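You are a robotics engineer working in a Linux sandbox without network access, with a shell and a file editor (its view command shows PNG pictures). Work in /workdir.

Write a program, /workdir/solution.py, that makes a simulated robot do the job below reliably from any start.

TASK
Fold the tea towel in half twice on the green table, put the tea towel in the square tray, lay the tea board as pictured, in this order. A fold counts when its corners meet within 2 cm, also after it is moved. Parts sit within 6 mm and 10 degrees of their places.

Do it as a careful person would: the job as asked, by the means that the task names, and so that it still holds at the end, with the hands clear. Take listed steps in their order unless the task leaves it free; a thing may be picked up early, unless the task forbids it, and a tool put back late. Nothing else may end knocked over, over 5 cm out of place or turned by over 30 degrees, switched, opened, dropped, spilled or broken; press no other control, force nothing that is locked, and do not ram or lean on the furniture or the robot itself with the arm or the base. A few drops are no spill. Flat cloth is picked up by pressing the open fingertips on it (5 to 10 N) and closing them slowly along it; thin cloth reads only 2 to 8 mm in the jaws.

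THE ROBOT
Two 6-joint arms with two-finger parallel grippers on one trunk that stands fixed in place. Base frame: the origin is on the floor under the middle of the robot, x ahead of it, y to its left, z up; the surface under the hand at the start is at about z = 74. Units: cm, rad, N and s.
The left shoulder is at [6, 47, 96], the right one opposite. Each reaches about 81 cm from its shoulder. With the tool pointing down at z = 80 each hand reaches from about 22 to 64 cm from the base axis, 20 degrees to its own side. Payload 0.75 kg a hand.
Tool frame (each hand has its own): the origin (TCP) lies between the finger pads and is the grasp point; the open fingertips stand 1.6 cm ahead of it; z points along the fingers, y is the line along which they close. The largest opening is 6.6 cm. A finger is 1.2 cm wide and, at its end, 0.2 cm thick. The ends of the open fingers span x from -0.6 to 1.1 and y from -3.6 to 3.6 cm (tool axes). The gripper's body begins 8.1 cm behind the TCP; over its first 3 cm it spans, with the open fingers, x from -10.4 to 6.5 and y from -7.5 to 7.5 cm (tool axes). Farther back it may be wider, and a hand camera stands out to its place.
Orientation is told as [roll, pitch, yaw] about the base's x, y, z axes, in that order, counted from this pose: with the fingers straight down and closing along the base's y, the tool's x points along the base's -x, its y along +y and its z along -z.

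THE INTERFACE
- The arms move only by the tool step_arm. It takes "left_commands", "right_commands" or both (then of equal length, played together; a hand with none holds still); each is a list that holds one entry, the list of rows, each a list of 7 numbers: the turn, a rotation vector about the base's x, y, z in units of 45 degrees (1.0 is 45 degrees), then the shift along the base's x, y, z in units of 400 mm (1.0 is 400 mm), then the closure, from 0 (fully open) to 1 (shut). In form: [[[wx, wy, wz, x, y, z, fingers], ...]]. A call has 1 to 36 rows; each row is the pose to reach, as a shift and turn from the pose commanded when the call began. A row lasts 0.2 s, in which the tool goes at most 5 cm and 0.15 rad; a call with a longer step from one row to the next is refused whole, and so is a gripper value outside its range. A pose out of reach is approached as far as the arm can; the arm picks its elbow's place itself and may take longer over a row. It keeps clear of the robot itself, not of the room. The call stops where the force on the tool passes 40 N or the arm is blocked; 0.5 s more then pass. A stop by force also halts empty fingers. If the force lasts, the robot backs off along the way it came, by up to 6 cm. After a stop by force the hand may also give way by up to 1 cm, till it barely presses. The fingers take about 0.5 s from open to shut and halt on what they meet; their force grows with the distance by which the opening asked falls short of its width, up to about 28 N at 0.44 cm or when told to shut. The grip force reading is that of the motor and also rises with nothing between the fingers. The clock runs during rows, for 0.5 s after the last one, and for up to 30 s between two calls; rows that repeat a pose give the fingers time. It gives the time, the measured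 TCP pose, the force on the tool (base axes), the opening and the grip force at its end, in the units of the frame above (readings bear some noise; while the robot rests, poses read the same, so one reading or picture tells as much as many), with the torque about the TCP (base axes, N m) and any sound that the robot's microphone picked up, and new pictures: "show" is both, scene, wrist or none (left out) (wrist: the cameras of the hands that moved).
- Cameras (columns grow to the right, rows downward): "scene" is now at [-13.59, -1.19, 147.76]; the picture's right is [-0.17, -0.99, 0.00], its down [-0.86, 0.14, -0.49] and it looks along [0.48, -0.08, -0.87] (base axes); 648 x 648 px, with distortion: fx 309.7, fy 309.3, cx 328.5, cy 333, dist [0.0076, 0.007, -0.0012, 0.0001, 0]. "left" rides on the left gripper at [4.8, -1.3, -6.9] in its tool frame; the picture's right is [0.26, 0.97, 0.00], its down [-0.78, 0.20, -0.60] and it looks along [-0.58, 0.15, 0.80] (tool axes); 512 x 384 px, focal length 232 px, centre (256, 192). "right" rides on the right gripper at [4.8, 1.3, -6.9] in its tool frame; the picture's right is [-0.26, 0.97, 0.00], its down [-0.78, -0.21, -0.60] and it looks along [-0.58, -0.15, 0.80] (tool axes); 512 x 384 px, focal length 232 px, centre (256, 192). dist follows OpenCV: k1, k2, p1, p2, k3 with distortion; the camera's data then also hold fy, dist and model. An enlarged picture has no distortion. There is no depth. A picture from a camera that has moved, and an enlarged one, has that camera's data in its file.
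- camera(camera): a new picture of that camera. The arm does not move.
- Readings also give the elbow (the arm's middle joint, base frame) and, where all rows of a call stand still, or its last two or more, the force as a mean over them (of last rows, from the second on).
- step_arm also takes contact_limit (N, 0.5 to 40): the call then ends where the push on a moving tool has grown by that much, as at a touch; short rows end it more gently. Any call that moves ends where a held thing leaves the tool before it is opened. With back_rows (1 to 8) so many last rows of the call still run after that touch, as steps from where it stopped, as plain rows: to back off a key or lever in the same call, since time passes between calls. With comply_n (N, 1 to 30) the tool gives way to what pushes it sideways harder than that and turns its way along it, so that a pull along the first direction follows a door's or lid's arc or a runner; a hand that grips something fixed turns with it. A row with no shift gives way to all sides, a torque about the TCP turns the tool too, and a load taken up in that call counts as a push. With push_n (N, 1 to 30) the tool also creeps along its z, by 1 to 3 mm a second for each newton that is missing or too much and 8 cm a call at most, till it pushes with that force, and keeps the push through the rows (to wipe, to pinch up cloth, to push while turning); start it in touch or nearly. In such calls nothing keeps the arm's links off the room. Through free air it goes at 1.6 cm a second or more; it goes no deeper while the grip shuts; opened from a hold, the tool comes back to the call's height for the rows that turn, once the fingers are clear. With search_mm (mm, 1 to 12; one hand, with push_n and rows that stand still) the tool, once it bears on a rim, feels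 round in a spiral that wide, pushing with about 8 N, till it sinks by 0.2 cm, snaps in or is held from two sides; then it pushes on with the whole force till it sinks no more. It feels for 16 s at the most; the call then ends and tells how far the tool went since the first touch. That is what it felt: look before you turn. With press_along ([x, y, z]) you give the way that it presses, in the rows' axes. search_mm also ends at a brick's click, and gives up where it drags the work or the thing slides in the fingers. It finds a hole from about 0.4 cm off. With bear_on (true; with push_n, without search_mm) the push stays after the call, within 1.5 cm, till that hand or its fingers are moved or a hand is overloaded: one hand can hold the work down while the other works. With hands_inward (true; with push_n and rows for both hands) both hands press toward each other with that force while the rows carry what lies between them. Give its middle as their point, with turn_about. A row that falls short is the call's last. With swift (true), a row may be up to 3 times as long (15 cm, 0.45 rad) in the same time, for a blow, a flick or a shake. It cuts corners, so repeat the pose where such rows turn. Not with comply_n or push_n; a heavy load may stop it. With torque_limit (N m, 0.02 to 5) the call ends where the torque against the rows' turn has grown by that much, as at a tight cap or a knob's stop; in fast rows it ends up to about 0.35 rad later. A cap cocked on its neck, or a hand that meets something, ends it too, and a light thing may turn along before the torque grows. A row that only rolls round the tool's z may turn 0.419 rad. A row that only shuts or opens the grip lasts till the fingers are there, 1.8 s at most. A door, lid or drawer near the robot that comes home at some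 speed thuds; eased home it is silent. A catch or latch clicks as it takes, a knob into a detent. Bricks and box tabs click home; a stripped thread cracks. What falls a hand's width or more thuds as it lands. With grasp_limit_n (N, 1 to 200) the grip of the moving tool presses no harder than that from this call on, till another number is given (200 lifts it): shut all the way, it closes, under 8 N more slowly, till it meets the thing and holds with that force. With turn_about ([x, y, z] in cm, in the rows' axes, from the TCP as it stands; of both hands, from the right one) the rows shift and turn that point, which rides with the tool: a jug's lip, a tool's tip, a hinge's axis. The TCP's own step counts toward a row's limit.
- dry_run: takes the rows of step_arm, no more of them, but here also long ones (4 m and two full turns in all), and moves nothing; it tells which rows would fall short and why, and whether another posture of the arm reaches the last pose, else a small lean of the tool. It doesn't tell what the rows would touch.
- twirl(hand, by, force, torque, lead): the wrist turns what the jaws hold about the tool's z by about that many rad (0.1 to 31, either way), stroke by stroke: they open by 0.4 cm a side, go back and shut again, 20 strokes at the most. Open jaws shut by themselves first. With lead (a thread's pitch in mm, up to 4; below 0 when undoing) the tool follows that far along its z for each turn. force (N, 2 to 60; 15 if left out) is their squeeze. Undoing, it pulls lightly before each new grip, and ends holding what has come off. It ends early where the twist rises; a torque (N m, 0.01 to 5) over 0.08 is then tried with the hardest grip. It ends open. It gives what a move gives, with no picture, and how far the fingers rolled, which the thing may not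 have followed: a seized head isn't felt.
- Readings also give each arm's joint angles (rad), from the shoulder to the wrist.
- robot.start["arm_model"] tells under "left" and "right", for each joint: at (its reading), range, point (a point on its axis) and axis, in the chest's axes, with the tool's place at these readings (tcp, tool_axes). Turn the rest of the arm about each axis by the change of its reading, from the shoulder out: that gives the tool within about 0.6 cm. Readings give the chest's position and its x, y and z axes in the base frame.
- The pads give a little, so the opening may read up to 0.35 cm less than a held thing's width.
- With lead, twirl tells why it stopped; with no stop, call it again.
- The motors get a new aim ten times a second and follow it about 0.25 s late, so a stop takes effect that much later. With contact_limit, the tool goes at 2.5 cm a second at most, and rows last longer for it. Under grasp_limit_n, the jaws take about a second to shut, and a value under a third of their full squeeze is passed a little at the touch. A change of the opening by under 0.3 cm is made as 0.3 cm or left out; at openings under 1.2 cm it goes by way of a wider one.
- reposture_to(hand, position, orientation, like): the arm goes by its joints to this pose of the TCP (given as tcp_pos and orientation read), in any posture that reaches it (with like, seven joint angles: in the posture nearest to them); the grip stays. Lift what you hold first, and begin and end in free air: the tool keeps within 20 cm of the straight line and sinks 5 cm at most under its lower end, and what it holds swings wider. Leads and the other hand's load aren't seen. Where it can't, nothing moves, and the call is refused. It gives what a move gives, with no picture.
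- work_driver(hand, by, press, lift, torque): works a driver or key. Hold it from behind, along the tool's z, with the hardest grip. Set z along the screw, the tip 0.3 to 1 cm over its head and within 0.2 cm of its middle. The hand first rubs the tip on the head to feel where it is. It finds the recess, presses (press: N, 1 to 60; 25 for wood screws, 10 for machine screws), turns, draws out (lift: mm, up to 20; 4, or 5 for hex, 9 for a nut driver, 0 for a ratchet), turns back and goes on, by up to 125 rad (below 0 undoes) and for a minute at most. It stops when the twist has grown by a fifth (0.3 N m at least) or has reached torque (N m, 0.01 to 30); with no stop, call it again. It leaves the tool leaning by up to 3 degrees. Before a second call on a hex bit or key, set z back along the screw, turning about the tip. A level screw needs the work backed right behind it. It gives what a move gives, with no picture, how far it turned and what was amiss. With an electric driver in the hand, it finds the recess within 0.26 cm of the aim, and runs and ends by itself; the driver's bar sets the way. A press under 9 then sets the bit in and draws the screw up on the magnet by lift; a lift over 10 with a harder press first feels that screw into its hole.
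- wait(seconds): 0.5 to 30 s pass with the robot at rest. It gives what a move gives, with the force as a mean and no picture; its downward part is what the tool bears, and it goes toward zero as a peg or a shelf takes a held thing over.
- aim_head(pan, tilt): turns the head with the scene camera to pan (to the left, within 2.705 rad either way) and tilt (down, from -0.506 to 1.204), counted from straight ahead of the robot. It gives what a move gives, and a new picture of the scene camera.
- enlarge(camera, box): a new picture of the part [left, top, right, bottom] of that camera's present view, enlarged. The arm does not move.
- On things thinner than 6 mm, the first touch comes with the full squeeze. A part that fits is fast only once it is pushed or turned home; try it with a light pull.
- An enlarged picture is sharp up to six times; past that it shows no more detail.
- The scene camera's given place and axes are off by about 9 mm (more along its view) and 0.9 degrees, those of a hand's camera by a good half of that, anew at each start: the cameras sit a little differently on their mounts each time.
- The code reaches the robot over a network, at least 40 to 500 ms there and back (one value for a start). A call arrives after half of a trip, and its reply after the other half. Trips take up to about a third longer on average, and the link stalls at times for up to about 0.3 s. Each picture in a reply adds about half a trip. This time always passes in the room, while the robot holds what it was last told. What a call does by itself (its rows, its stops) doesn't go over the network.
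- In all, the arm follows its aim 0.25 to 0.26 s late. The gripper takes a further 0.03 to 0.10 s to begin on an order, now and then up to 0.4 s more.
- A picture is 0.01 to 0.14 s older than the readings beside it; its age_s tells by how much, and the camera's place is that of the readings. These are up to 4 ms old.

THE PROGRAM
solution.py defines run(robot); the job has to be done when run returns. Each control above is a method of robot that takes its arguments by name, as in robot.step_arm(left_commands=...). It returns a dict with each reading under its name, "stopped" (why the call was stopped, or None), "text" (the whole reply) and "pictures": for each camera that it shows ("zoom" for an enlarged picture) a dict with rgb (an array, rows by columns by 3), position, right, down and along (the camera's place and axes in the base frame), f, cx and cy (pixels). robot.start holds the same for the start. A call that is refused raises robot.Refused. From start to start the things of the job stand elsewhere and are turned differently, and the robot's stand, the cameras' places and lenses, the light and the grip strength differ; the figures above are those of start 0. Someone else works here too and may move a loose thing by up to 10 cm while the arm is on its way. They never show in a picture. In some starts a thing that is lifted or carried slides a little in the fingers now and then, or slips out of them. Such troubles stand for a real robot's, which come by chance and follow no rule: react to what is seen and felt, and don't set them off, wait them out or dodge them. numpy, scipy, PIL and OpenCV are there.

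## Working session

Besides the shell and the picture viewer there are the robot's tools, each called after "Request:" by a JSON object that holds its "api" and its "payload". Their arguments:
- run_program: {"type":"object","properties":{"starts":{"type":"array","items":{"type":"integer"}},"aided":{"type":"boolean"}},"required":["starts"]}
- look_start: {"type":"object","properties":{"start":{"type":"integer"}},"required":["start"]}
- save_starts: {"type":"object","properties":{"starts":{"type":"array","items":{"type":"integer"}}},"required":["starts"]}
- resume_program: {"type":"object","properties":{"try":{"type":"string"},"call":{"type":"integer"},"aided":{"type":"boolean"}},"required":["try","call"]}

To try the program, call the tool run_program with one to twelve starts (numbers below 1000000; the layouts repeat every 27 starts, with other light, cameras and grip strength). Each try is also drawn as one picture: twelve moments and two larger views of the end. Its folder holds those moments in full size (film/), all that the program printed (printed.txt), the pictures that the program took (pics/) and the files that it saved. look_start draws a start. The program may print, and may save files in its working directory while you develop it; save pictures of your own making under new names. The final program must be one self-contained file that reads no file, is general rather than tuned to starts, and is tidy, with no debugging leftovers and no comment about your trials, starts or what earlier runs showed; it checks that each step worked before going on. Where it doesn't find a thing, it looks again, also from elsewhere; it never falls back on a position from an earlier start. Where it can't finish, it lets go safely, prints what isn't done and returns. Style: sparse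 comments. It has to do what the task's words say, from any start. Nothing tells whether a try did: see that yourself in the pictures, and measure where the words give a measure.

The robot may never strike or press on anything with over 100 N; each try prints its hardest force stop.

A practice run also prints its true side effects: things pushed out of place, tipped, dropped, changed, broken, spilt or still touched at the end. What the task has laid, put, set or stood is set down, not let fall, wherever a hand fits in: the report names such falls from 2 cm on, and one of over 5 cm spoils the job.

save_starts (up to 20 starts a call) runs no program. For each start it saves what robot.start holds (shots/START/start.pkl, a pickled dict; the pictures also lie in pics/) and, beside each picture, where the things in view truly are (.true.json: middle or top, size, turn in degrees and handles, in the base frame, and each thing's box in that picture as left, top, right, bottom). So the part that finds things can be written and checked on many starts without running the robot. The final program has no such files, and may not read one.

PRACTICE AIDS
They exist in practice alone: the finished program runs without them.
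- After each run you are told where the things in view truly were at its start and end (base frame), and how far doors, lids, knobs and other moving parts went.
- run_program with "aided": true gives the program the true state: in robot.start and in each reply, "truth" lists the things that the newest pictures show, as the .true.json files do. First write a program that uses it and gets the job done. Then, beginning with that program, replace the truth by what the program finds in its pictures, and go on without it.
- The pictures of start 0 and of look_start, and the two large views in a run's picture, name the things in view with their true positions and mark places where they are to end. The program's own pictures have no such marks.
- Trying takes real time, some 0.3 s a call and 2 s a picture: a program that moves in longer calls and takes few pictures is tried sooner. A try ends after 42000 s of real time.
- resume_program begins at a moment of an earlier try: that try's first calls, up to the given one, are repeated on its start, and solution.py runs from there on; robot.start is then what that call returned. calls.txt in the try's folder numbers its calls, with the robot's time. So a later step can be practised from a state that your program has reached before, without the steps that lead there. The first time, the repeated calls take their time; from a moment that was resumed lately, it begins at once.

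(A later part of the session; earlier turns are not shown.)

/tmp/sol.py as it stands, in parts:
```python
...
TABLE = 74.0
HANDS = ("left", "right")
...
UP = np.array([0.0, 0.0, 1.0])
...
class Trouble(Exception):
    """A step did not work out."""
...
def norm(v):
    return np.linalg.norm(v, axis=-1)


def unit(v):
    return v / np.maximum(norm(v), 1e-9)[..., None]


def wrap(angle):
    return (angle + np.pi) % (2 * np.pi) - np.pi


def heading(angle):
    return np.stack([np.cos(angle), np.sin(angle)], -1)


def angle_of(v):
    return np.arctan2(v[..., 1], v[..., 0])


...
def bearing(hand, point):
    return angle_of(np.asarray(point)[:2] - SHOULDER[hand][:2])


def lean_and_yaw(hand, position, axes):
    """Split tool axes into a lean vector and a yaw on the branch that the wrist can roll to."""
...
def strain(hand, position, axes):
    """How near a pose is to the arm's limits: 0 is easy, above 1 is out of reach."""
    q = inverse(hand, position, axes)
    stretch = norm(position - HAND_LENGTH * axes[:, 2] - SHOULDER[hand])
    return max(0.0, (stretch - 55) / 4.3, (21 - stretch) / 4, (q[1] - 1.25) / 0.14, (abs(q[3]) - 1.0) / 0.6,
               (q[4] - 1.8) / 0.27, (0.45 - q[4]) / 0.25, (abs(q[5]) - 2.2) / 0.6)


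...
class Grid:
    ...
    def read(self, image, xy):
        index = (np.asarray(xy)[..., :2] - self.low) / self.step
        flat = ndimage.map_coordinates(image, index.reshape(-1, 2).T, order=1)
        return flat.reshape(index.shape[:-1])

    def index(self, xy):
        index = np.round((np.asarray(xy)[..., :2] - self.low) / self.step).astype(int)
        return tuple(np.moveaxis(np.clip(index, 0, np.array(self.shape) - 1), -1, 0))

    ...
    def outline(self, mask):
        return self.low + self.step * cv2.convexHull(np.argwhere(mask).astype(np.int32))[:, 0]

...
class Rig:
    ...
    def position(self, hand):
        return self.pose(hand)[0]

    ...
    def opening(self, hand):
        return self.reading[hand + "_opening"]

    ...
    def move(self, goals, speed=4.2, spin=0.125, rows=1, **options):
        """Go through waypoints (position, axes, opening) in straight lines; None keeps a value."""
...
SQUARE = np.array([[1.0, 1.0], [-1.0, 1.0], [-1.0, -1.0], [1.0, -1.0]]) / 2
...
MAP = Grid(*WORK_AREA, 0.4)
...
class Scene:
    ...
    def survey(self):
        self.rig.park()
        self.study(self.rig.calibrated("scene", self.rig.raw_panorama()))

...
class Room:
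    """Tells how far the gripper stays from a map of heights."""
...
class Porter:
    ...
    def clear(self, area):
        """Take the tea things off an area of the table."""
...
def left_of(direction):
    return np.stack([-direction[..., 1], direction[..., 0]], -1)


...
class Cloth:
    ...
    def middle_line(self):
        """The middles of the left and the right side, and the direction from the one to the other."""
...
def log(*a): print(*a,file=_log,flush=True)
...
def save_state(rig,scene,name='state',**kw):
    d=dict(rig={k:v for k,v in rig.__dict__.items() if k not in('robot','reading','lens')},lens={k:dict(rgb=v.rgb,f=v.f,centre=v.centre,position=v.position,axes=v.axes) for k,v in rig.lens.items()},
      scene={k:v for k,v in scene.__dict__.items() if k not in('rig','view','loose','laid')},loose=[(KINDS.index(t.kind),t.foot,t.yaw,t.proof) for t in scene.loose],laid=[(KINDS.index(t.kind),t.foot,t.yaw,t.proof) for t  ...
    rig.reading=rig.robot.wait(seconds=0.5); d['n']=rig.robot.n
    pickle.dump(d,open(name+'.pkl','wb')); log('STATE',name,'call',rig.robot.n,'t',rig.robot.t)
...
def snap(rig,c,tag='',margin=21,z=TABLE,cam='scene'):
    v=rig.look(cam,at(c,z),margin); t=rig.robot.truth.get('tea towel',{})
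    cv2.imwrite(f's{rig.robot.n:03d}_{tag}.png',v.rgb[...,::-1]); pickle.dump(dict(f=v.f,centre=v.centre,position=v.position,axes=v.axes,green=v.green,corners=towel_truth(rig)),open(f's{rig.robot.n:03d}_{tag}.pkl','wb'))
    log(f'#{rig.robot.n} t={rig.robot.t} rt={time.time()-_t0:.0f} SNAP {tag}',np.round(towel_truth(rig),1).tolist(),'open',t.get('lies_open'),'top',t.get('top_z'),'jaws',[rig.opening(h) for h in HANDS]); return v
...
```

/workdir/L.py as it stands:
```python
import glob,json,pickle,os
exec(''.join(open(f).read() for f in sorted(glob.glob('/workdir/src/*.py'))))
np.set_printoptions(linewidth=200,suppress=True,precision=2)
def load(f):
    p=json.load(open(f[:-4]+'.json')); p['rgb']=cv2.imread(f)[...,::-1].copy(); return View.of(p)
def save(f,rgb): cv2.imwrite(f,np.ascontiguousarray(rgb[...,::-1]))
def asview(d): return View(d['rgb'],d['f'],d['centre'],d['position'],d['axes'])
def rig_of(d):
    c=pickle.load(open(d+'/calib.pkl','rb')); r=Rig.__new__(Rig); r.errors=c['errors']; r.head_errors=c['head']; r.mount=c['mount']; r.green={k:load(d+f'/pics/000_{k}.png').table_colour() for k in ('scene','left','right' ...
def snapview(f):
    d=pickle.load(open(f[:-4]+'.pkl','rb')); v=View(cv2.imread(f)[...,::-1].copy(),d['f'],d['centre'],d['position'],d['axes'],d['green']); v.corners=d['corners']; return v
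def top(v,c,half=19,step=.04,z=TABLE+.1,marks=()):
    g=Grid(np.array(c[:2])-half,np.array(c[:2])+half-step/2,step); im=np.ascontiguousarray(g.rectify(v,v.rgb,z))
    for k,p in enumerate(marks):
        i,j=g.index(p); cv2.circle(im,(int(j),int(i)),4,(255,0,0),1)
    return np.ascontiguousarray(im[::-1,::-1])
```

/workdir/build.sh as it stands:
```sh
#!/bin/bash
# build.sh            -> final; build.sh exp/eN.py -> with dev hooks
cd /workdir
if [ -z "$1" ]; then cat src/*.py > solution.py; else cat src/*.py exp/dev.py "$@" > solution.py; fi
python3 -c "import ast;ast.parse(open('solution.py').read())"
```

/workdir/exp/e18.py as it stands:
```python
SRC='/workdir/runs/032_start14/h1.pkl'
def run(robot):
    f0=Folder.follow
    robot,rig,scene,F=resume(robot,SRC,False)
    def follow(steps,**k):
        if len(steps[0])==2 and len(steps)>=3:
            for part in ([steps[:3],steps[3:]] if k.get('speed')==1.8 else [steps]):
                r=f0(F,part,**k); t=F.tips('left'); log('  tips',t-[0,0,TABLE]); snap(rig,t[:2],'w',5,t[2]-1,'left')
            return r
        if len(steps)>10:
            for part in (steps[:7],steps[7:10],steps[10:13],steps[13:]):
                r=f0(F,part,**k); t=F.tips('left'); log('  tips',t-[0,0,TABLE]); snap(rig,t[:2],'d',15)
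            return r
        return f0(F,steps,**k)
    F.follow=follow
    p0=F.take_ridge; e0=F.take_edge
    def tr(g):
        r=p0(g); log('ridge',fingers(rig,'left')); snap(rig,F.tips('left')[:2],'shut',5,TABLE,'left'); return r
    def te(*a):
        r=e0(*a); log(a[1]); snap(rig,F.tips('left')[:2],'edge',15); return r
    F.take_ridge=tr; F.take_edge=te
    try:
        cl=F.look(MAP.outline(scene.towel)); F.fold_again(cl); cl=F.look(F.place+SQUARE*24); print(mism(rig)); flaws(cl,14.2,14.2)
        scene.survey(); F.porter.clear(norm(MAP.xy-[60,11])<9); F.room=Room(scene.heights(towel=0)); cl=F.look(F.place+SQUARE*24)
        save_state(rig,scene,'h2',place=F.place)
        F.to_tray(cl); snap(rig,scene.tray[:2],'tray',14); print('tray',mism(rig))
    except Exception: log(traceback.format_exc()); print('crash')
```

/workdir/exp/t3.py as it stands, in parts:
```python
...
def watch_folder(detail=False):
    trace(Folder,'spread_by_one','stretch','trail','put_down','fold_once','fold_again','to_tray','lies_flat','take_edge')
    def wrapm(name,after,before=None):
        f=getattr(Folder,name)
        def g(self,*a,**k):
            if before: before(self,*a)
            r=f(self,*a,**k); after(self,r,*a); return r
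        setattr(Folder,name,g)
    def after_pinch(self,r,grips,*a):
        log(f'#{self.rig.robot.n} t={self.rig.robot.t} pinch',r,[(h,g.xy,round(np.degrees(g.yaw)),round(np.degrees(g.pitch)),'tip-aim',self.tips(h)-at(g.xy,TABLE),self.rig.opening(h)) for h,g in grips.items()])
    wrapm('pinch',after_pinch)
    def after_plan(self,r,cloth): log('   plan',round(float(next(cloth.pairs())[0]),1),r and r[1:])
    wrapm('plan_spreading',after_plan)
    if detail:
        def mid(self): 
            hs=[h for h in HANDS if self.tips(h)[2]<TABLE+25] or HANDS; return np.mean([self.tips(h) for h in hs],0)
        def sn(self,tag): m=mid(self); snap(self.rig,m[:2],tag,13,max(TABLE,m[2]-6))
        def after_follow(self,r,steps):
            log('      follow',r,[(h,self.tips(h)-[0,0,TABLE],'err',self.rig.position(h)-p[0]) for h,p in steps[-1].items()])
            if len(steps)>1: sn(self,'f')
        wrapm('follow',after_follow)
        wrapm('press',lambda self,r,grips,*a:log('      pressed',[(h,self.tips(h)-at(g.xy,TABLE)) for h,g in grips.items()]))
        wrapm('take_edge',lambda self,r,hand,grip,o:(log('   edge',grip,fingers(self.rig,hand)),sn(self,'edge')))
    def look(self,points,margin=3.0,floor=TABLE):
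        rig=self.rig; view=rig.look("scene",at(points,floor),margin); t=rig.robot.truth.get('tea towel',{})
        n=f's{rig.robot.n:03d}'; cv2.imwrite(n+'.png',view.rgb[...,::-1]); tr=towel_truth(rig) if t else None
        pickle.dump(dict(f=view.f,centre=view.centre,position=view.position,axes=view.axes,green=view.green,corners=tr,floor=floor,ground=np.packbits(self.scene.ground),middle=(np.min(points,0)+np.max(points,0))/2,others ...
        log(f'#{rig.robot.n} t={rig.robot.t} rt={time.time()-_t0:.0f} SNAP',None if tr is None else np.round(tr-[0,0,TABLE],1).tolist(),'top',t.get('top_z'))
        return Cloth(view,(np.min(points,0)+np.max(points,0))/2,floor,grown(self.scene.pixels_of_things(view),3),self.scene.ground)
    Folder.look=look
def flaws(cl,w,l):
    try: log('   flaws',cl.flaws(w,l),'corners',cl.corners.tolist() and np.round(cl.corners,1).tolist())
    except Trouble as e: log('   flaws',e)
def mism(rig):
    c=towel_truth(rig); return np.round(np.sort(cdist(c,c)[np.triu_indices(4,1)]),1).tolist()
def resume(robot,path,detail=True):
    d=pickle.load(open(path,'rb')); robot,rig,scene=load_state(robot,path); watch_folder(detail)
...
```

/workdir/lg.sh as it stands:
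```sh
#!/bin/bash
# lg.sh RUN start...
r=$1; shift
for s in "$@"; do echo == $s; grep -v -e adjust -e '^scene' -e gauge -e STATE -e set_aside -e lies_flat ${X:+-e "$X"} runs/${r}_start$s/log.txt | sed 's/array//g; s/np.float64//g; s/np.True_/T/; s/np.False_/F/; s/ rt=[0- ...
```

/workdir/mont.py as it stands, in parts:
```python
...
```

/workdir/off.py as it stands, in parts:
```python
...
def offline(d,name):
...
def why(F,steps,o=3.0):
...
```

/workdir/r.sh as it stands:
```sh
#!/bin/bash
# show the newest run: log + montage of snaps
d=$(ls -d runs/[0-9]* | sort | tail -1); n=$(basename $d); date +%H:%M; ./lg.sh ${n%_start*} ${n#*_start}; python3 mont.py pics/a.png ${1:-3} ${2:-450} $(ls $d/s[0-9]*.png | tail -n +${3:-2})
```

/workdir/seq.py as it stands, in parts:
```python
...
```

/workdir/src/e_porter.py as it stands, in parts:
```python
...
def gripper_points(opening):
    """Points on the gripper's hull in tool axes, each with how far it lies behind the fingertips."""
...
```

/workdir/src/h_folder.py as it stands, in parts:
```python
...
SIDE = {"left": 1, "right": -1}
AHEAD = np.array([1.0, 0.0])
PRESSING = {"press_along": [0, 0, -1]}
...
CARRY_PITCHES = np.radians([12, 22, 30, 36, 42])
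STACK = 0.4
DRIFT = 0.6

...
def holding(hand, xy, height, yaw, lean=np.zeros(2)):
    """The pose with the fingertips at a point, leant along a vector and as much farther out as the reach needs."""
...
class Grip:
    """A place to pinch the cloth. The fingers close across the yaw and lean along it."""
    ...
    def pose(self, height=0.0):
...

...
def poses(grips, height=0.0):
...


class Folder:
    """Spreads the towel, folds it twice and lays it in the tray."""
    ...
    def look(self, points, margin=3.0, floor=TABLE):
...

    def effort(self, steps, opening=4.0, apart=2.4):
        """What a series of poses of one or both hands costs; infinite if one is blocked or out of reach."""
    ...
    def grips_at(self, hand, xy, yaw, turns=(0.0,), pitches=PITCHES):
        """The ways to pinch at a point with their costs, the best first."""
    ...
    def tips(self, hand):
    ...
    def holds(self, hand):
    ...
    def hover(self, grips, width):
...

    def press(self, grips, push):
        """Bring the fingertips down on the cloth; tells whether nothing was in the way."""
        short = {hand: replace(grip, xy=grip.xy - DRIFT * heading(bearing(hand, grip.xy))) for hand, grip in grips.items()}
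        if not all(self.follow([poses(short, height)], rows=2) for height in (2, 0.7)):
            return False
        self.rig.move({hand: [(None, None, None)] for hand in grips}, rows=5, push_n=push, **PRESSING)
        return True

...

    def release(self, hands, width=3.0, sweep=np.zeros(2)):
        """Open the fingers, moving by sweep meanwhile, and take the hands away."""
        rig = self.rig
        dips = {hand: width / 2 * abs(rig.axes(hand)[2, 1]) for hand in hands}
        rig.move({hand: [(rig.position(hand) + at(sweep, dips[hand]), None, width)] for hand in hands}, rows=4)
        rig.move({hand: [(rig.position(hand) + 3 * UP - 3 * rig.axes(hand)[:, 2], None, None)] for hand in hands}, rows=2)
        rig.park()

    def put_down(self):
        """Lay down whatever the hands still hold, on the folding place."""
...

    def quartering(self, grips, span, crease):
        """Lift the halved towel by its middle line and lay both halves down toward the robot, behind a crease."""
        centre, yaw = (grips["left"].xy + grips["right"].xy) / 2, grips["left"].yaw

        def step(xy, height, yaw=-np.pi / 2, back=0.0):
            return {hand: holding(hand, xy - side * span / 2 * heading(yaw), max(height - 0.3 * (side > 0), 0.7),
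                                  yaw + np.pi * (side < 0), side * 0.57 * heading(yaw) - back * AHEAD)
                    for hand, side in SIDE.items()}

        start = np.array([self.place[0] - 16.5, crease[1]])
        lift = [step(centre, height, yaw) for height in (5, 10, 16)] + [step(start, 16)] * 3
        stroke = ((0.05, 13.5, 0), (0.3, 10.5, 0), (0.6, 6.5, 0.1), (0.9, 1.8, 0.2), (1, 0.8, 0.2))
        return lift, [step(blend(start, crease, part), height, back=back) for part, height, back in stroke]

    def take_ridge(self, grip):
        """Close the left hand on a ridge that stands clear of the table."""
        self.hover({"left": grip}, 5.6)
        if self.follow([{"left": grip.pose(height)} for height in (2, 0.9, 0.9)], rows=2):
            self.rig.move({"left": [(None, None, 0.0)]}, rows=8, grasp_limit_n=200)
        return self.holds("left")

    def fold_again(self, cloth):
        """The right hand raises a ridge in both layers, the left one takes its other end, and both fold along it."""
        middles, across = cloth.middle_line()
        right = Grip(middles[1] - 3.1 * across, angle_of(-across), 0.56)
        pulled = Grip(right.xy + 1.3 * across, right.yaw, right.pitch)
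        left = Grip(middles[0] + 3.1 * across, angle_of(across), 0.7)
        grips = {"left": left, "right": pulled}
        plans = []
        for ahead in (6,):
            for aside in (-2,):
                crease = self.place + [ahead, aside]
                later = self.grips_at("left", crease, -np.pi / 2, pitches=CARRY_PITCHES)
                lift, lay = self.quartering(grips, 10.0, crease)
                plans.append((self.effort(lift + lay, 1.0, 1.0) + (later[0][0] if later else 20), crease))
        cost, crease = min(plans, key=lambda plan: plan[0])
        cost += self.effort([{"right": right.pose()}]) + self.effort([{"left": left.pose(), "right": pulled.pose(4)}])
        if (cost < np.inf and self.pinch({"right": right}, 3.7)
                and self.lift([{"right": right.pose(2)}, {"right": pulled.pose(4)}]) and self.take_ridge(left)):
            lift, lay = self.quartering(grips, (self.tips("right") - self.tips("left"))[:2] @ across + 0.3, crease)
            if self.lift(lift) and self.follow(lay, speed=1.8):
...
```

```bash
cd /workdir && sed -n 1,60p src/e_porter.py; ./build.sh; cat > t.py <<'E'
from off import *
F,v,cl=offline('runs/032_start14','h1')
for pitch in (0,0.3,0.45,0.57,0.7):
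    print(pitch,[round(float((lambda p,a:(p+gripper_points(1.0)[0]@a.T)[gripper_points(1.0)[0][:,2]<-4,2].min()-TABLE)(*Grip(np.array([40,0.]),-np.pi/2,pitch,t).pose(0.0))),1) for t in np.arange(0,1.3,0.1)])
g=Grip(np.array([40,0.]),-np.pi/2,0,0.5).pose(); print(g)
for x in (27,32,37,42,45):
  for h in (8,1):
    print(x,h,[round(float(max(strain(hd,*Grip(np.array([x,5.*s]),-s*np.pi/2,0.57,-s*t).pose(h)) for hd,s in SIDE.items())),1) for t in np.arange(0,1.3,0.1)])
print(Grip(np.array([40,5.]),-np.pi/2,0.57,-.5).pose(1)[1][:,2])
E
python3 t.py
```

```text
# ---------------------------------------------------------------- planning grasps and ways

LEANS = np.radians([0, 10, 20, 30, 38, 45, 50, 55, 60])
YAWS = np.radians(np.arange(0, 360, 10))


@cache
def gripper_points(opening):
    """Points on the gripper's hull in tool axes, each with how far it lies behind the fingertips."""
    points = [[x, side * (opening / 2 + y), TIP - back] for back in (0, 0.7, 1.4, 2.2, 3.5, 5, 6.5, 8) for side in (1, -1)
              for x in (-0.6 - 0.1 * back, 0, 0.6 + 0.22 * back) for y in (0, 0.3 + 0.33 * back)]
    points += [[x, y, -6.4] for x in (3.0, 6.5) for y in (-3.5, 0, 3.5)]
    points += [[x, y, z] for x in (-3.5, 0, 3.5) for y in (-7.5, -5.2, 5.2, 7.5) for z in (-8.1, -12)]
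    points += [[x, y, z] for z, back in ((-8.1, -10.4), (-10.7, -10.4), (-13.3, -12.3), (-16, -12.3))
               for x in np.linspace(back, 6.5, 8) for y in (-3.3, 0, 3.3)]
    points += [[x, y, z] for x in (-5, 0, 5) for y in (-4, 0, 4) for z in (-19, -22.5)]
    return np.array(points), np.minimum(TIP - np.array(points)[:, 2], 9)


class Room:
    """Tells how far the gripper stays from a map of heights."""

    def __init__(self, heights):
        self.levels = TABLE + np.r_[np.arange(0, 10, 0.25), 20]
        self.gaps = np.stack([MAP.distance_to(heights > level + 0.01) for level in self.levels]) - MAP.step / 2

    def spare(self, position, axes, opening):
        points, back = gripper_points(opening)
        points = position + points @ axes.T
        level = np.searchsorted(self.levels, points[:, 2] + 0.05 - 0.1 * back) - 1
        gaps = self.gaps[(np.maximum(level, 0), *MAP.index(points))]
        return np.where((level < 0) & (back > 2), -1, gaps - 0.08 * back).min()


def grasp_pose(thing, lean, yaw):
    kind, axes = thing.kind, tool(yaw, lean, yaw)
    height = kind.grip + (0.1 if kind is POT else 0.3) * np.sin(lean)
    return thing.foot + height * UP + (kind.depth - TIP) * axes[:, 2], axes


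def grasp_costs(hand, thing, room):
    """What each grasp costs, by lean and by yaw from the thing's own; infinite if blocked or out of reach."""
    costs = np.full((len(LEANS), len(YAWS)), np.inf)
    distance = norm((thing.foot - SHOULDER[hand])[:2])
    off = np.abs(wrap(thing.yaw + YAWS - bearing(hand, thing.foot)))
    for row, lean in enumerate(LEANS):
        near_enough = np.hypot(distance - 22 * np.sin(lean) * np.cos(off), 20 * np.sin(lean) * np.sin(off)) < 60
        for column in np.flatnonzero(near_enough & (off < (1.5 if row else 2.7))):
            position, axes = grasp_pose(thing, lean, thing.yaw + YAWS[column])
            spare = room.spare(position, axes, thing.kind.jaws())
            effort = strain(hand, position, axes) if spare > 0.1 else 1
            if effort < 1:
                costs[row, column] = 1.5 * effort ** 2 + 3 * max(0, 1 - spare) + 0.15 * off[column]
    return costs + LEANS[:, None] * (1.5 if thing.kind in (CUP, INFUSER, LID) else 2.5)


@dataclass
class Plan:
0 [6.5, 6.2, 5.8, 5.3, 4.8, 4.3, 3.7, 2.6, 1.4, 0.2, -1.1, -2.3, -3.5]
0.3 [5.9, 5.6, 5.2, 4.8, 4.2, 3.7, 2.9, 1.8, 0.6, -0.5, -1.6, -2.7, -3.8]
0.45 [4.9, 4.5, 4.1, 3.6, 3.1, 2.6, 2.1, 1.1, 0.1, -1.0, -2.0, -3.1, -4.0]
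0.57 [3.8, 3.5, 3.1, 2.6, 2.2, 1.7, 1.2, 0.5, -0.5, -1.5, -2.4, -3.4, -4.3]
0.7 [2.6, 2.3, 1.9, 1.5, 1.1, 0.7, 0.3, -0.2, -1.2, -2.1, -3.0, -3.8, -4.6]
(array([39.23, -0.5 , 75.4 ]), array([[-0.  ,  0.88,  0.48],
       [ 1.  ,  0.  ,  0.  ],
       [ 0.  ,  0.48, -0.88]]))
27 8 [0.1, 0.0, 0.0, 0.0, 0.0, 0.0, 0.0, 0.0, 0.0, 0.1, 0.1, 0.2, 0.2]
27 1 [0.5, 0.3, 0.2, 0.1, 0.1, 0.1, 0.1, 0.1, 0.1, 0.1, 0.2, 0.2, 0.3]
32 8 [0.0, 0.0, 0.0, 0.0, 0.0, 0.0, 0.0, 0.0, 0.0, 0.0, 0.0, 0.1, 0.2]
32 1 [0.2, 0.0, 0.0, 0.0, 0.0, 0.0, 0.0, 0.0, 0.0, 0.0, 0.1, 0.6, 1.0]
37 8 [0.0, 0.0, 0.0, 0.0, 0.0, 0.0, 0.0, 0.0, 0.0, 0.0, 0.2, 0.4, 0.9]
37 1 [0.0, 0.0, 0.0, 0.0, 0.0, 0.0, 0.0, 0.0, 0.1, 0.6, 1.1, 1.7, 2.3]
42 8 [0.0, 0.0, 0.0, 0.0, 0.0, 0.0, 0.2, 0.4, 0.7, 1.0, 1.9, 2.9, 3.1]
42 1 [0.0, 0.0, 0.0, 0.0, 0.0, 0.0, 0.2, 0.8, 1.4, 2.3, 3.6, 3.7, 3.9]
45 8 [0.0, 0.0, 0.0, 0.0, 0.1, 0.5, 0.8, 1.0, 2.4, 2.5, 2.7, 2.9, 3.1]
45 1 [0.0, 0.0, 0.0, 0.0, 0.1, 0.5, 1.1, 2.0, 3.2, 3.3, 3.5, 3.7, 3.8]
[-0.4  -0.54 -0.74]
```

```bash
cd /workdir && cat zones.py fake.py | head -90
```

```text
from fake import *
np.set_printoptions(precision=1)
tiles=[]
for s in range(27):
    S=fake_scene(s); P=Porter(None,S); S.survey=lambda:None
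    def carry(t,p,pl): t.foot=p.foot; return True
    P.carry=carry; F=Folder(None,S,P); P.clear(within(at(F.place,0.),FOLDING_SIZE,MAP.xy))
    h=S.heights(towel=0); im=np.zeros(MAP.shape+(3,),np.uint8); im[S.ground]=(70,110,70); im[within(at(F.place,0.),FOLDING_SIZE,MAP.xy)]+=50; im[h>TABLE]=np.clip((h[h>TABLE]-TABLE)*35+60,0,255)[:,None].astype(np.uint8)*np.array([0,1,1],np.uint8)
    im=np.ascontiguousarray(im[::-1,::-1]); cv2.putText(im,f'{s} {F.place[0]:.0f},{F.place[1]:.0f}',(2,14),0,.5,(255,255,255)); tiles.append(im)
tiles+= [tiles[0]*0]*3
cv2.imwrite('pics/a.png',np.vstack([np.hstack(tiles[i:i+5]) for i in range(0,30,5)]))
from L import *
from plans import things
import time
KN={'cup stand':STAND,'celadon cup':CUP,'small clay pot':POT,'steel infuser':INFUSER,'clay lid':LID}
def fake_scene(s):
    T=things(s); S=Scene.__new__(Scene); S.loose=[]; S.laid=[]; S.clutter=np.full(MAP.shape,TABLE)
    for t in T:
        n=t['name']; c=t.get('centre',t.get('top')); pl=np.array([c[0],c[1],np.radians(t.get('yaw',0))])
        if n in KN: S.loose.append(Thing(KN[n],at(c,TABLE),pl[2] if 'pot' in n else 0.))
        elif n=='basket': S.tray=pl
        elif 'tea board' in n: S.board=pl
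        elif n=='green table': S.ground=within(pl,np.array(t['size'])+[0,2.5],MAP.xy); tab=c
        elif 'towel' in n:
            S.towel=fill_hull(np.zeros(MAP.shape,np.uint8),np.stack(MAP.index(np.array(t['corners']+t['own_corners'])),-1)[:,::-1])>0
    S.clutter[(MAP.xy[...,0]>tab[0]+14)&(MAP.xy[...,1]>tab[1]-44)&(MAP.xy[...,1]<tab[1]-2)]=TABLE+30
    S.clutter[(MAP.xy[...,1]>tab[1]+23)]=TABLE+2
    return S
def goals(b):
    G=[Thing(STAND,at(on_board(b,r),DECK)) for r in STAND_RINGS]; G.sort(key=lambda g:g.foot[1])
    G+=[Thing(CUP,g.foot+.8*UP) for g in G]; p=at(on_board(b,POT_RING),DECK)
    return G+[Thing(POT,p,b[2]),Thing(INFUSER,p+2.25*UP),Thing(LID,p+5.3*UP)]
if __name__=='__main__':
  for s in range(27):
    t0=time.time(); S=fake_scene(s); S.towel[:]=False; P=Porter(None,S); out=[]
    for g in goals(S.board):
        c=[t for t in S.loose if t.kind is g.kind]
        if not c: out.append('MISSING'); continue
        t=min(c,key=lambda t:norm(t.foot-g.foot)); o=''
        for k in range(4):
            stop,pl=P.next_leg(t,g) or (None,None)
            if stop is None: o+='FAIL'; break
            r=carry_route(S,t,stop,pl); o+=f'{pl.hand[0]}{np.degrees(pl.lean):.0f}({pl.cost:.1f},h{max(x[0][2] for x in r)-grasp_pose(Thing(t.kind,at([0,0],TABLE)),pl.lean,0)[0][2]:.0f},s{max(strain(pl.hand,*x[:2]) for x in r):.1f})'; t.foot,t.yaw=stop.foot,stop.yaw
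            if stop is g: break
        S.loose.remove(t); S.laid.append(t); out.append(g.kind.name[-3:]+':'+o)
    print(s,' '.join(out),round(time.time()-t0),flush=True)
```

```bash
cd /workdir; time python3 zones.py
```

```text
real	0m53.521s
user	0m55.589s
sys	0m4.844s
```

View /workdir/pics/a.png

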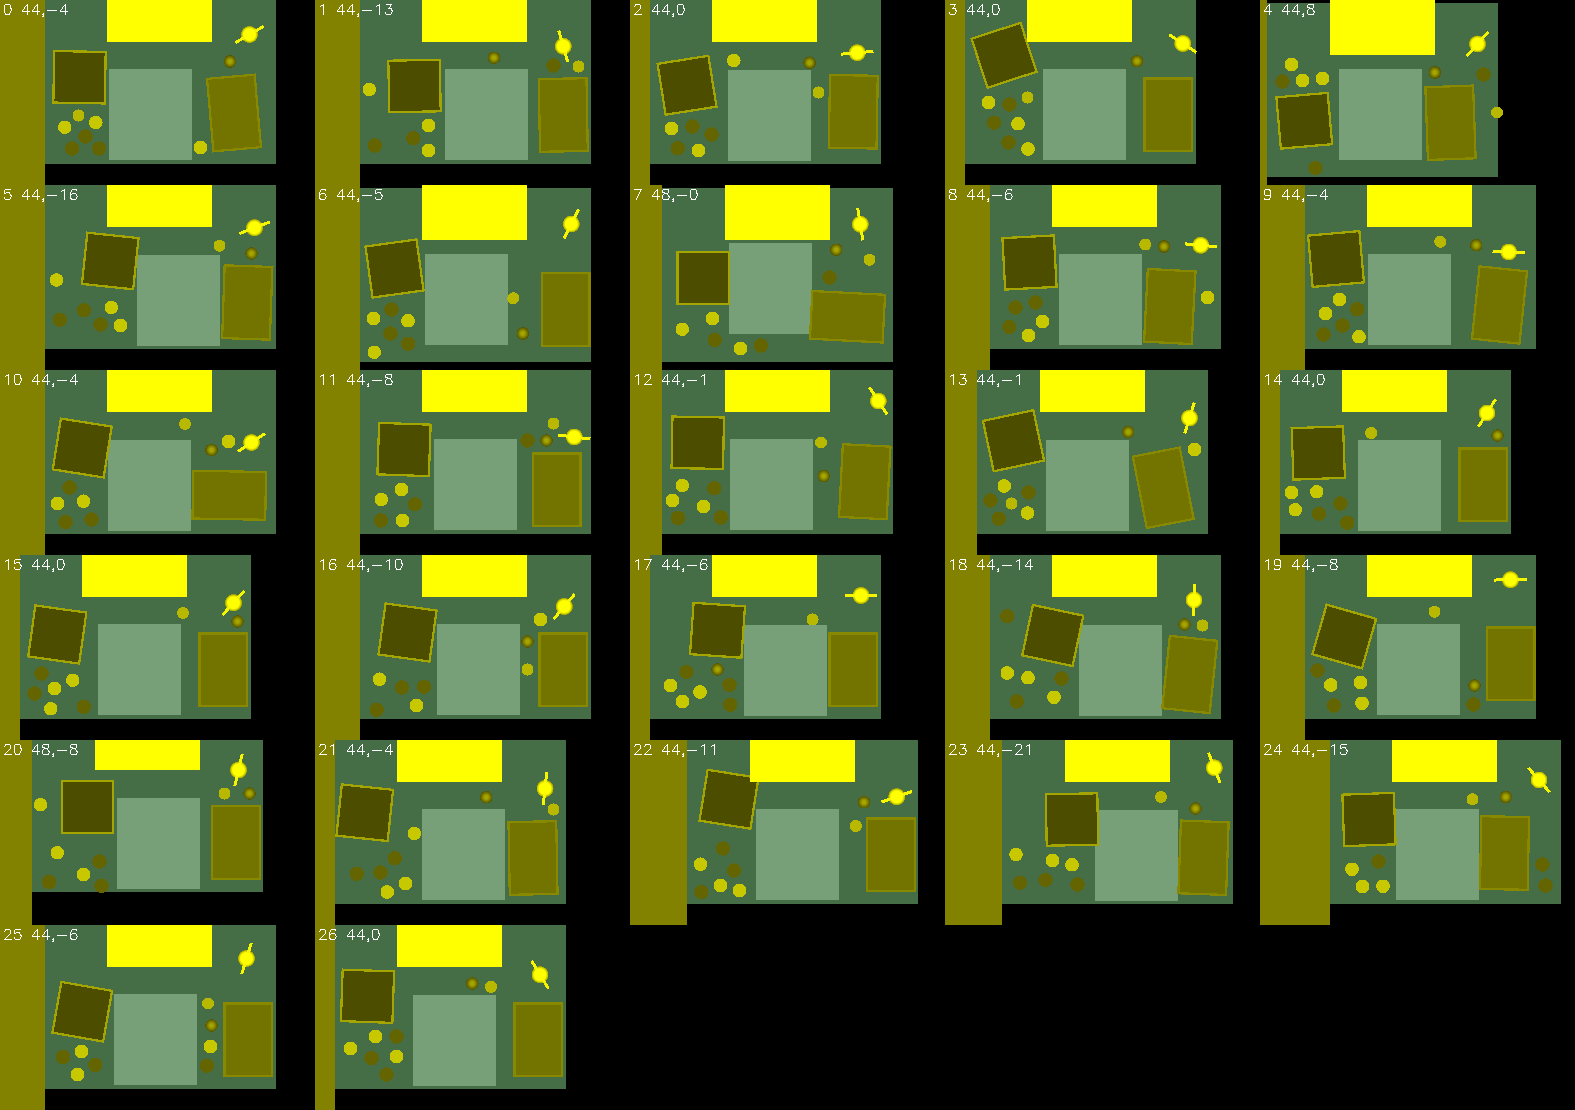

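```bash
cd /workdir && python3 - <<'E'
s=open('src/h_folder.py').read()
a=s.index("    def quartering(")
s=s[:a]+'''    def quartering(self, grips, span, crease):
        """Lift the halved towel by its middle line and draw it out toward a crease, both halves trailing.

        The hands tilt as far back as they can: that keeps the layers from shifting on each other as they bend.
        """
        centre, yaw = (grips["left"].xy + grips["right"].xy) / 2, grips["left"].yaw

        def step(xy, height, tilt=0.0, yaw=-np.pi / 2):
            return {hand: Grip(xy - side * span / 2 * heading(yaw), yaw + np.pi * (side < 0), 0.57, -side * tilt)
                    .pose(max(height - 0.7 * (side > 0), 0.4)) for hand, side in SIDE.items()}

        lift = [step(centre, height, yaw=yaw) for height in (4.5, 10, 16)] + [step(crease - 16 * AHEAD, 16, 1.05)] * 2
        stroke = ((-14.5, 12.5, 1.05), (-9.5, 9, 1.05), (-5.5, 7, 1.05), (-2.6, 6, 1.0), (-1, 3, 0.8), (0, 0.6, 0.55))
        return lift, [step(crease + ahead * AHEAD, height, tilt) for ahead, height, tilt in stroke]

    def fold_again(self, cloth):
        """The right hand raises a ridge in both layers, the left one takes its other end, and both fold along it."""
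        middles, across = cloth.middle_line()
        right = Grip(middles[1] - 3.1 * across, angle_of(-across), 0.56)
        pulled = Grip(right.xy + 1.3 * across, right.yaw, right.pitch)
        left = Grip(middles[0] + 2.5 * across, angle_of(across), 0.72)
        grips = {"left": left, "right": pulled}
        plans = []
        for ahead in (-0.5,):
            for aside in (0,):
                crease = self.place + [ahead, aside]
                later = self.grips_at("left", crease, -np.pi / 2, pitches=CARRY_PITCHES)
                lift, lay = self.quartering(grips, 10.0, crease)
                plans.append((self.effort(lift + lay, 1.0, 1.0) + (later[0][0] if later else 20), crease))
        cost, crease = min(plans, key=lambda plan: plan[0])
        cost += self.effort([{"right": right.pose()}]) + self.effort([{"left": left.pose(), "right": pulled.pose(4)}])
        if (cost < np.inf and self.pinch({"right": right}, 3.7)
                and self.lift([{"right": right.pose(2)}, {"right": pulled.pose(4)}])
                and self.pinch({"left": left}, 3.7, herding=1.8)):
            lift, lay = self.quartering(grips, (self.tips("right") - self.tips("left"))[:2] @ across + 0.3, crease)
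            if self.lift(lift) and self.follow(lay, speed=1.8):
                self.release(HANDS, 3.0, 1.3 * AHEAD)
                return True
        self.put_down()
        return False

    # ------------------------------------------------------------ into the tray

    def drawing(self, grip, outward, onward, swing):
        """Draw the folded towel by its crease, like a trailer, over the tray's rim till it lies along onward."""
        first, last = grip.xy - TRAIL * outward, self.scene.tray[:2] + (5.0 - TRAIL) * onward
        t, reach = np.linspace(0, 1, 18)[:, None], swing * norm(last - first)
        axle = ((1 - t) ** 2 * ((1 + 2 * t) * first + 3 * t * reach * outward)
                + t ** 2 * ((3 - 2 * t) * last - 1.2 * (1 - t) * norm(last - first) * onward))
        facing = np.vstack([outward, unit(np.gradient(axle, axis=0))[1:-1], onward])
        way = axle + TRAIL * facing
        to_go = np.cumsum(norm(np.diff(way, axis=0, append=way[-1:]))[::-1])[::-1]
        heights = np.interp(to_go, [0, 2.5, 10, 22, 29], [1.3, 2.5, 5.8, 6.0, 2.5])
        backs = np.interp(to_go, [0, 9, 20, to_go[0]], [0.4, 0.55, 0.55, 0.3])
        turns = wrap(angle_of(facing) - angle_of(outward))
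        return [{"left": holding("left", xy, height, grip.yaw + turned, -back * along)}
                for xy, along, turned, height, back in zip(way, facing, turns, heights, backs)]

    def to_tray(self, cloth):
        near_left, near_right, far_right, far_left = cloth.corners
        outward = left_of(unit(near_right - near_left))
        middle = (near_left + near_right + far_right + far_left) / 4
        xy = middle + (((near_left + near_right) / 2 - middle) @ outward + 13.0) * outward
        square = np.pi / 2 + wrap(4 * self.scene.tray[2]) / 4
        plans = []
        for cost, grip in self.grips_at("left", xy, angle_of(-left_of(outward)), pitches=CARRY_PITCHES)[:1]:
            grip.tilt = 0.05
            for askew in (0.2,):
                for swing in (0.3,):
                    steps = self.drawing(grip, outward, heading(square - askew), swing)
                    plans.append((cost + self.effort(steps, 1.0), grip, steps, heading(square - askew)))
        cost, grip, steps, onward = min(plans, key=lambda plan: plan[0], default=(np.inf,) * 4)
        if cost == np.inf:
            raise Trouble("there is no way to the tray")
        if self.pinch({"left": grip}, 5.0) and self.lift(steps):
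            self.release(["left"], 2.8, 1.4 * onward)
            return True
        self.put_down()
        return False
'''
s=s.replace("STACK = 0.4\n","TRAIL = 9.0\n")
a=s.index("    def press(self"); b=s.index("    def release(")
s=s[:a]+'''    def press(self, grips, width, push):
        """Bring the fingertips down on the cloth; tells whether nothing was in the way."""
        short = {hand: replace(grip, xy=grip.xy - DRIFT * heading(bearing(hand, grip.xy))) for hand, grip in grips.items()}
        if not all(self.follow([poses(short, height)], rows=2) for height in (2, 0.7)):
            return False
        if any(self.rig.opening(hand) > width + 0.5 for hand in grips):
            self.rig.move({hand: [(None, None, width)] for hand in grips}, rows=3)
        self.rig.move({hand: [(None, None, None)] for hand in grips}, rows=5, push_n=push, **PRESSING)
        return True

    def pinch(self, grips, width, herding=0.0):
        """Press the open fingertips on the cloth and close them. Herding, they come down wider, astride a ridge."""
        rig = self.rig
        self.hover(grips, width + herding)
        empty = grips
        for attempt in range(3):
            if not self.press(empty, width + 0.4 * attempt, 6.0 + attempt):
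                return False
            rig.move({hand: [(None, None, 0.0)] for hand in empty}, rows=6, push_n=6.0 + attempt, grasp_limit_n=200, **PRESSING)
            empty = {hand: grip for hand, grip in empty.items() if not self.holds(hand)}
            if not empty:
                break
            rig.move({hand: [(rig.position(hand) + 3 * UP, None, None), (None, None, width + 0.4 * (attempt + 1))]
                      for hand in empty}, rows=2)
        return not empty

'''+s[b:]
open('src/h_folder.py','w').write(s)
s=open('exp/t3.py').read()
s=s.replace(",'lies_flat','take_edge')",",'lies_flat')")
s='\n'.join(l for l in s.split('\n') if "wrapm('take_edge'" not in l)
open('exp/t3.py','w').write(s)
open('exp/e18.py','w').write('''SRC='/workdir/runs/032_start14/h1.pkl'
def run(robot):
    f0=Folder.follow
    robot,rig,scene,F=resume(robot,SRC,False)
    def follow(steps,**k):
        if len(steps[0])==2 and len(steps)>=3:
            for part in ([steps[:4],steps[4:]] if k.get('speed')==1.8 else [steps]):
                r=f0(F,part,**k); t=F.tips('left'); log('  tips',t-[0,0,TABLE]); snap(rig,t[:2],'w',5,t[2]-1,'left')
            return r
        if len(steps)>10:
            for part in (steps[:6],steps[6:12],steps[12:]):
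                r=f0(F,part,**k); t=F.tips('left'); log('  tips',t-[0,0,TABLE]); snap(rig,t[:2],'d',15)
            return r
        return f0(F,steps,**k)
    F.follow=follow
    p0=F.pinch
    def pinch(g,*a,**k):
        r=p0(g,*a,**k)
        if 'left' in g: snap(rig,F.tips('left')[:2],'shut',5,TABLE,'left')
        return r
    F.pinch=pinch
    try:
        cl=F.look(MAP.outline(scene.towel)); F.fold_again(cl); cl=F.look(F.place+SQUARE*24); print(mism(rig)); flaws(cl,14.2,14.2)
        scene.survey(); F.porter.clear((norm(MAP.xy-[60,11])<9)|(norm(MAP.xy-[48,12])<14)); F.room=Room(scene.heights(towel=0)); cl=F.look(cl.corners)
        save_state(rig,scene,'h2',place=F.place)
        F.to_tray(cl); snap(rig,scene.tray[:2],'tray',14); print('tray',mism(rig))
    except Exception: log(traceback.format_exc()); print('crash')
''')
E
./build.sh; cat > t.py <<'E'
from off import *
F,v,cl=offline('runs/032_start14','h1')
g=Grip(np.array([42,0.]),-np.pi/2,0.5); st=F.drawing(g,AHEAD,heading(1.4),.3); why(F,st,1.0)
for s in st: print(s['left'][0]-[0,0,TABLE],lean_and_yaw('left',*s['left']))
g={'left':Grip(np.array([41,4.]),-np.pi/2),'right':Grip(np.array([41,-6.]),np.pi/2)}
a,b=F.quartering(g,10,F.place+[-.5,0]); why(F,a+b,1.)
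print(Grip(np.array([42,0.]),-np.pi/2,0.5,.05).pose()[1])
E
python3 t.py
```

```text
  strain [0.5, 0.5, 0.5, 0.5, 0.5, 0.6, 0.5, 0.6, 0.6, 0.5, 0.5, 0.5, 0.4, 0.3, 0.1, 0.0, 0.0, 0.0]
  spare [19.5, 17.1, 14.7, 12.3, 9.5, 7.1, 5.1, 3.1, 1.5, 0.3, -0.9, -0.1, 0.5, 2.0, 4.5, 3.7, 2.7, 2.4]
[42.19 -0.11  4.16] [-0.24  0.12 -1.57]
[44.14  1.42  4.15] [-0.27  0.14 -1.42]
[45.86  3.14  4.13] [-0.3   0.16 -1.28]
[47.4   4.98  4.1 ] [-0.33  0.18 -1.15]
[48.79  6.91  4.07] [-0.35  0.2  -1.04]
[50.08  8.9   4.04] [-0.37  0.22 -0.93]
[51.28 10.99  4.43] [-0.39  0.23 -0.84]
[52.41 13.14  5.58] [-0.41  0.25 -0.76]
[53.46 15.38  6.74] [-0.44  0.26 -0.68]
[54.43 17.72  7.38] [-0.47  0.27 -0.61]
[55.32 20.11  7.31] [-0.48  0.27 -0.55]
[56.1  22.58  7.26] [-0.48  0.26 -0.49]
[56.76 25.12  7.22] [-0.5   0.23 -0.44]
[57.31 27.73  7.17] [-0.51  0.21 -0.38]
[57.73 30.35  6.29] [-0.5   0.17 -0.33]
[58.02 32.97  5.15] [-0.47  0.13 -0.28]
[58.17 35.6   4.01] [-0.43  0.1  -0.22]
[58.16 38.23  2.77] [-0.39  0.07 -0.17]
  strain [0.0, 0.0, 0.0, 0.1, 0.1, 0.1, 0.1, 0.5, 1.3, 1.1, 0.2]
  spare [22.3, 22.3, 22.3, 21.9, 21.9, 20.3, 15.5, 8.3, 8.3, 5.9, 5.9]
  gap [2.2, 2.2, 2.2, 2.2, 2.2, 2.2, 2.2, 2.2, 2.2, 2.2, 2.1]
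[[ 0.02  1.    0.04]
 [ 0.88  0.   -0.48]
 [-0.48  0.05 -0.88]]
```

```bash
cd /workdir && python3 - <<'E'
s=open('src/h_folder.py').read()
s=s.replace("grip.tilt = 0.05","grip.tilt = -0.05")
s=s.replace('''            return {hand: Grip(xy - side * span / 2 * heading(yaw), yaw + np.pi * (side < 0), 0.57, -side * tilt)
                    .pose(max(height - 0.7 * (side > 0), 0.4)) for hand, side in SIDE.items()}
''','''            both = {hand: Grip(xy - side * span / 2 * heading(yaw), yaw + np.pi * (side < 0), 0.57, -side * tilt)
                    .pose(max(height - 0.7 * (side > 0), 0.4)) for hand, side in SIDE.items()}
            hard = max(strain(hand, *pose) for hand, pose in both.items()) > 0.7
            return step(xy, height, tilt - 0.05) if hard and tilt > 0 else both
''')
open('src/h_folder.py','w').write(s)
E
./build.sh; python3 t.py | tail -6; ./build.sh exp/t3.py exp/e18.py
```

```text
  strain [0.0, 0.0, 0.0, 0.1, 0.1, 0.1, 0.1, 0.5, 0.5, 0.5, 0.2]
  spare [22.3, 22.3, 22.3, 21.9, 21.9, 20.3, 15.5, 8.3, 10.3, 6.8, 5.9]
  gap [2.2, 2.2, 2.2, 2.2, 2.2, 2.2, 2.2, 2.2, 2.2, 2.2, 2.1]
[[ 0.02  1.    0.04]
 [ 0.88  0.   -0.48]
 [-0.48  0.05 -0.88]]
```

Request:
{"api": "resume_program", "payload": {"try": "032_start14", "call": 166, "aided": true}}

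```text
start 14: the program ran to its end; ended at 389 s after 48 calls; force stops 0; side effects: none; picture: runs/053_start14/film.png
truly, at the start (base frame, cm): tea towel middle [50.2, -4.2, 75.9], its own corners [[45.4, 4.7, 74.1], [46.4, -7.1, 74.1], [57.8, -11.8, 74.1], [59.2, 6.2, 74.1]], 34% lying open; green table top [58.8, 25.0, 74.0], turned 90.0 degrees; basket top [56.6, 32.5, 74.5], turned -88.0 degrees; bamboo tea board middle [43.8, -33.5, 75.1], turned -90.0 degrees; cup stand middle [32.3, 32.2, 74.6], turned -50.0 degrees; celadon cup middle [33.9, 41.7, 76.0], turned 36.0 degrees; cup stand middle [35.4, 7.7, 74.6], turned -57.0 degrees; celadon cup middle [41.1, 33.1, 76.0], turned -87.0 degrees; cup stand middle [28.7, 20.9, 74.6], turned -93.0 degrees; celadon cup middle [50.2, 12.7, 76.0], turned 129.0 degrees; small clay pot middle [72.6, -35.0, 76.8], turned 148.0 degrees; steel infuser middle [64.6, 11.3, 75.8], turned 162.0 degrees; clay lid middle [51.5, -14.4, 75.5], turned 83.0 degrees; square tray middle [56.6, 32.5, 75.5], turned -88.0 degrees; thumb nut middle [35.8, 48.0, 74.5], turned -90.0 degrees; circuit board middle [43.8, 50.5, 75.0], turned -90.0 degrees
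truly, at the end (base frame, cm): tea towel middle [37.8, -0.2, 74.4], its own corners [[32.5, 7.7, 74.3], [30.6, 6.1, 74.5], [31.3, 6.4, 74.1], [33.3, 7.8, 74.5]], 27% lying open; green table top [58.8, 25.0, 74.0], turned 90.0 degrees; basket top [56.6, 32.5, 74.5], turned -88.0 degrees; bamboo tea board middle [43.8, -33.5, 75.1], turned -90.0 degrees; cup stand middle [32.3, 32.2, 74.6], turned -50.0 degrees; celadon cup middle [33.9, 41.7, 76.0], turned 36.0 degrees; cup stand middle [36.4, 23.7, 74.6], turned -47.0 degrees; celadon cup middle [41.1, 33.1, 76.0], turned -87.0 degrees; cup stand middle [28.7, 20.9, 74.6], turned -93.0 degrees; celadon cup middle [41.6, 40.5, 76.0], turned 129.0 degrees; small clay pot middle [72.6, -35.0, 76.8], turned 148.0 degrees; steel infuser middle [28.5, 11.0, 75.8], turned 72.0 degrees; clay lid middle [63.5, -40.7, 75.5], turned 54.0 degrees; thumb nut middle [30.8, 48.0, 74.5], turned -90.0 degrees; thumb nut middle [35.8, 48.0, 74.5], turned -90.0 degrees; thumb nut middle [30.8, 53.0, 74.5], turned -90.0 degrees
[0.8, 0.9, 1.8, 2.5, 2.5, 3.2]
crash
```

```bash
cd /workdir && ./r.sh 4 400 2
```

```text
08:36
== 14
#167 t=309.9 SNAP [[26.4, 6.2, 0.1], [55.0, 6.0, 0.1], [55.0, 6.4, 0.2], [26.5, 6.3, 0.2]] top 75.0
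#172 t=326.0 pinch True [('right', ([40.96, -4.39]), 90, 32, 'tip-aim', ([0.36, 0.04, 0.43]), 0.58)]
#180 t=339.9 pinch True [('left', ([40.94, 4.21]), -90, 41, 'tip-aim', ([ 0. , -0.14, 0.47]), 0.92)]
#181 t=339.9 SNAP shut [[29.3, 4.7, 74.1], [53.2, 3.9, 74.1], [53.1, 4.2, 74.2], [29.5, 4.8, 74.2]] open 0.42 top 79.7 jaws [0.92, 0.56]
 tips [26.73 5.34 15.49]
#184 t=345.5 SNAP w [[24.3, 6.2, 78.7], [27.0, 5.0, 76.4], [27.3, 5.3, 76.4], [24.2, 6.3, 80.2]] open 0.08 top 91.0 jaws [0.41, 0.31]
 tips [40.13 4.95 5.87]
#186 t=348.8 SNAP w [[30.0, 6.6, 74.5], [28.7, 5.1, 74.5], [29.6, 5.6, 74.1], [31.4, 7.0, 74.7]] open 0.23 top 81.2 jaws [0.41, 0.31]
 tips [42.6 4.97 1.44]
#188 t=350.3 SNAP w [[31.5, 7.5, 74.4], [29.8, 6.0, 74.5], [30.5, 6.3, 74.1], [32.5, 7.6, 74.5]] open 0.25 top 77.1 jaws [0.43, 0.31]
#167-191 t=357.4 fold_again -> True
#192 t=357.4 SNAP [[31.8, 7.7, 0.3], [29.9, 6.1, 0.5], [30.6, 6.4, 0.1], [32.6, 7.8, 0.5]] top 76.1
 flaws (([ 2.01, 0.46, -0.55, 1.43]), (1.5088450737010435), (1.96315215353382)) corners [[30.2, 8.2], [29.9, -8.0], [44.6, -8.0], [45.6, 5.6]]
#213 t=385.9 SNAP [[31.8, 7.7, 0.3], [29.9, 6.1, 0.5], [30.6, 6.4, 0.1], [32.6, 7.8, 0.5]] top 76.1
Traceback (most recent call last):
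 File "solution.py", line 2091, in run
 F.to_tray(cl); snap(rig,scene.tray[:2],'tray',14); print('tray',mism(rig))
 ~~~~~~~~~^^^^
 File "solution.py", line 1966, in g
 r=f(self,*a,**k)
 File "solution.py", line 1916, in to_tray
 raise Trouble("there is no way to the tray")
<run_path>.Trouble: there is no way to the tray
```

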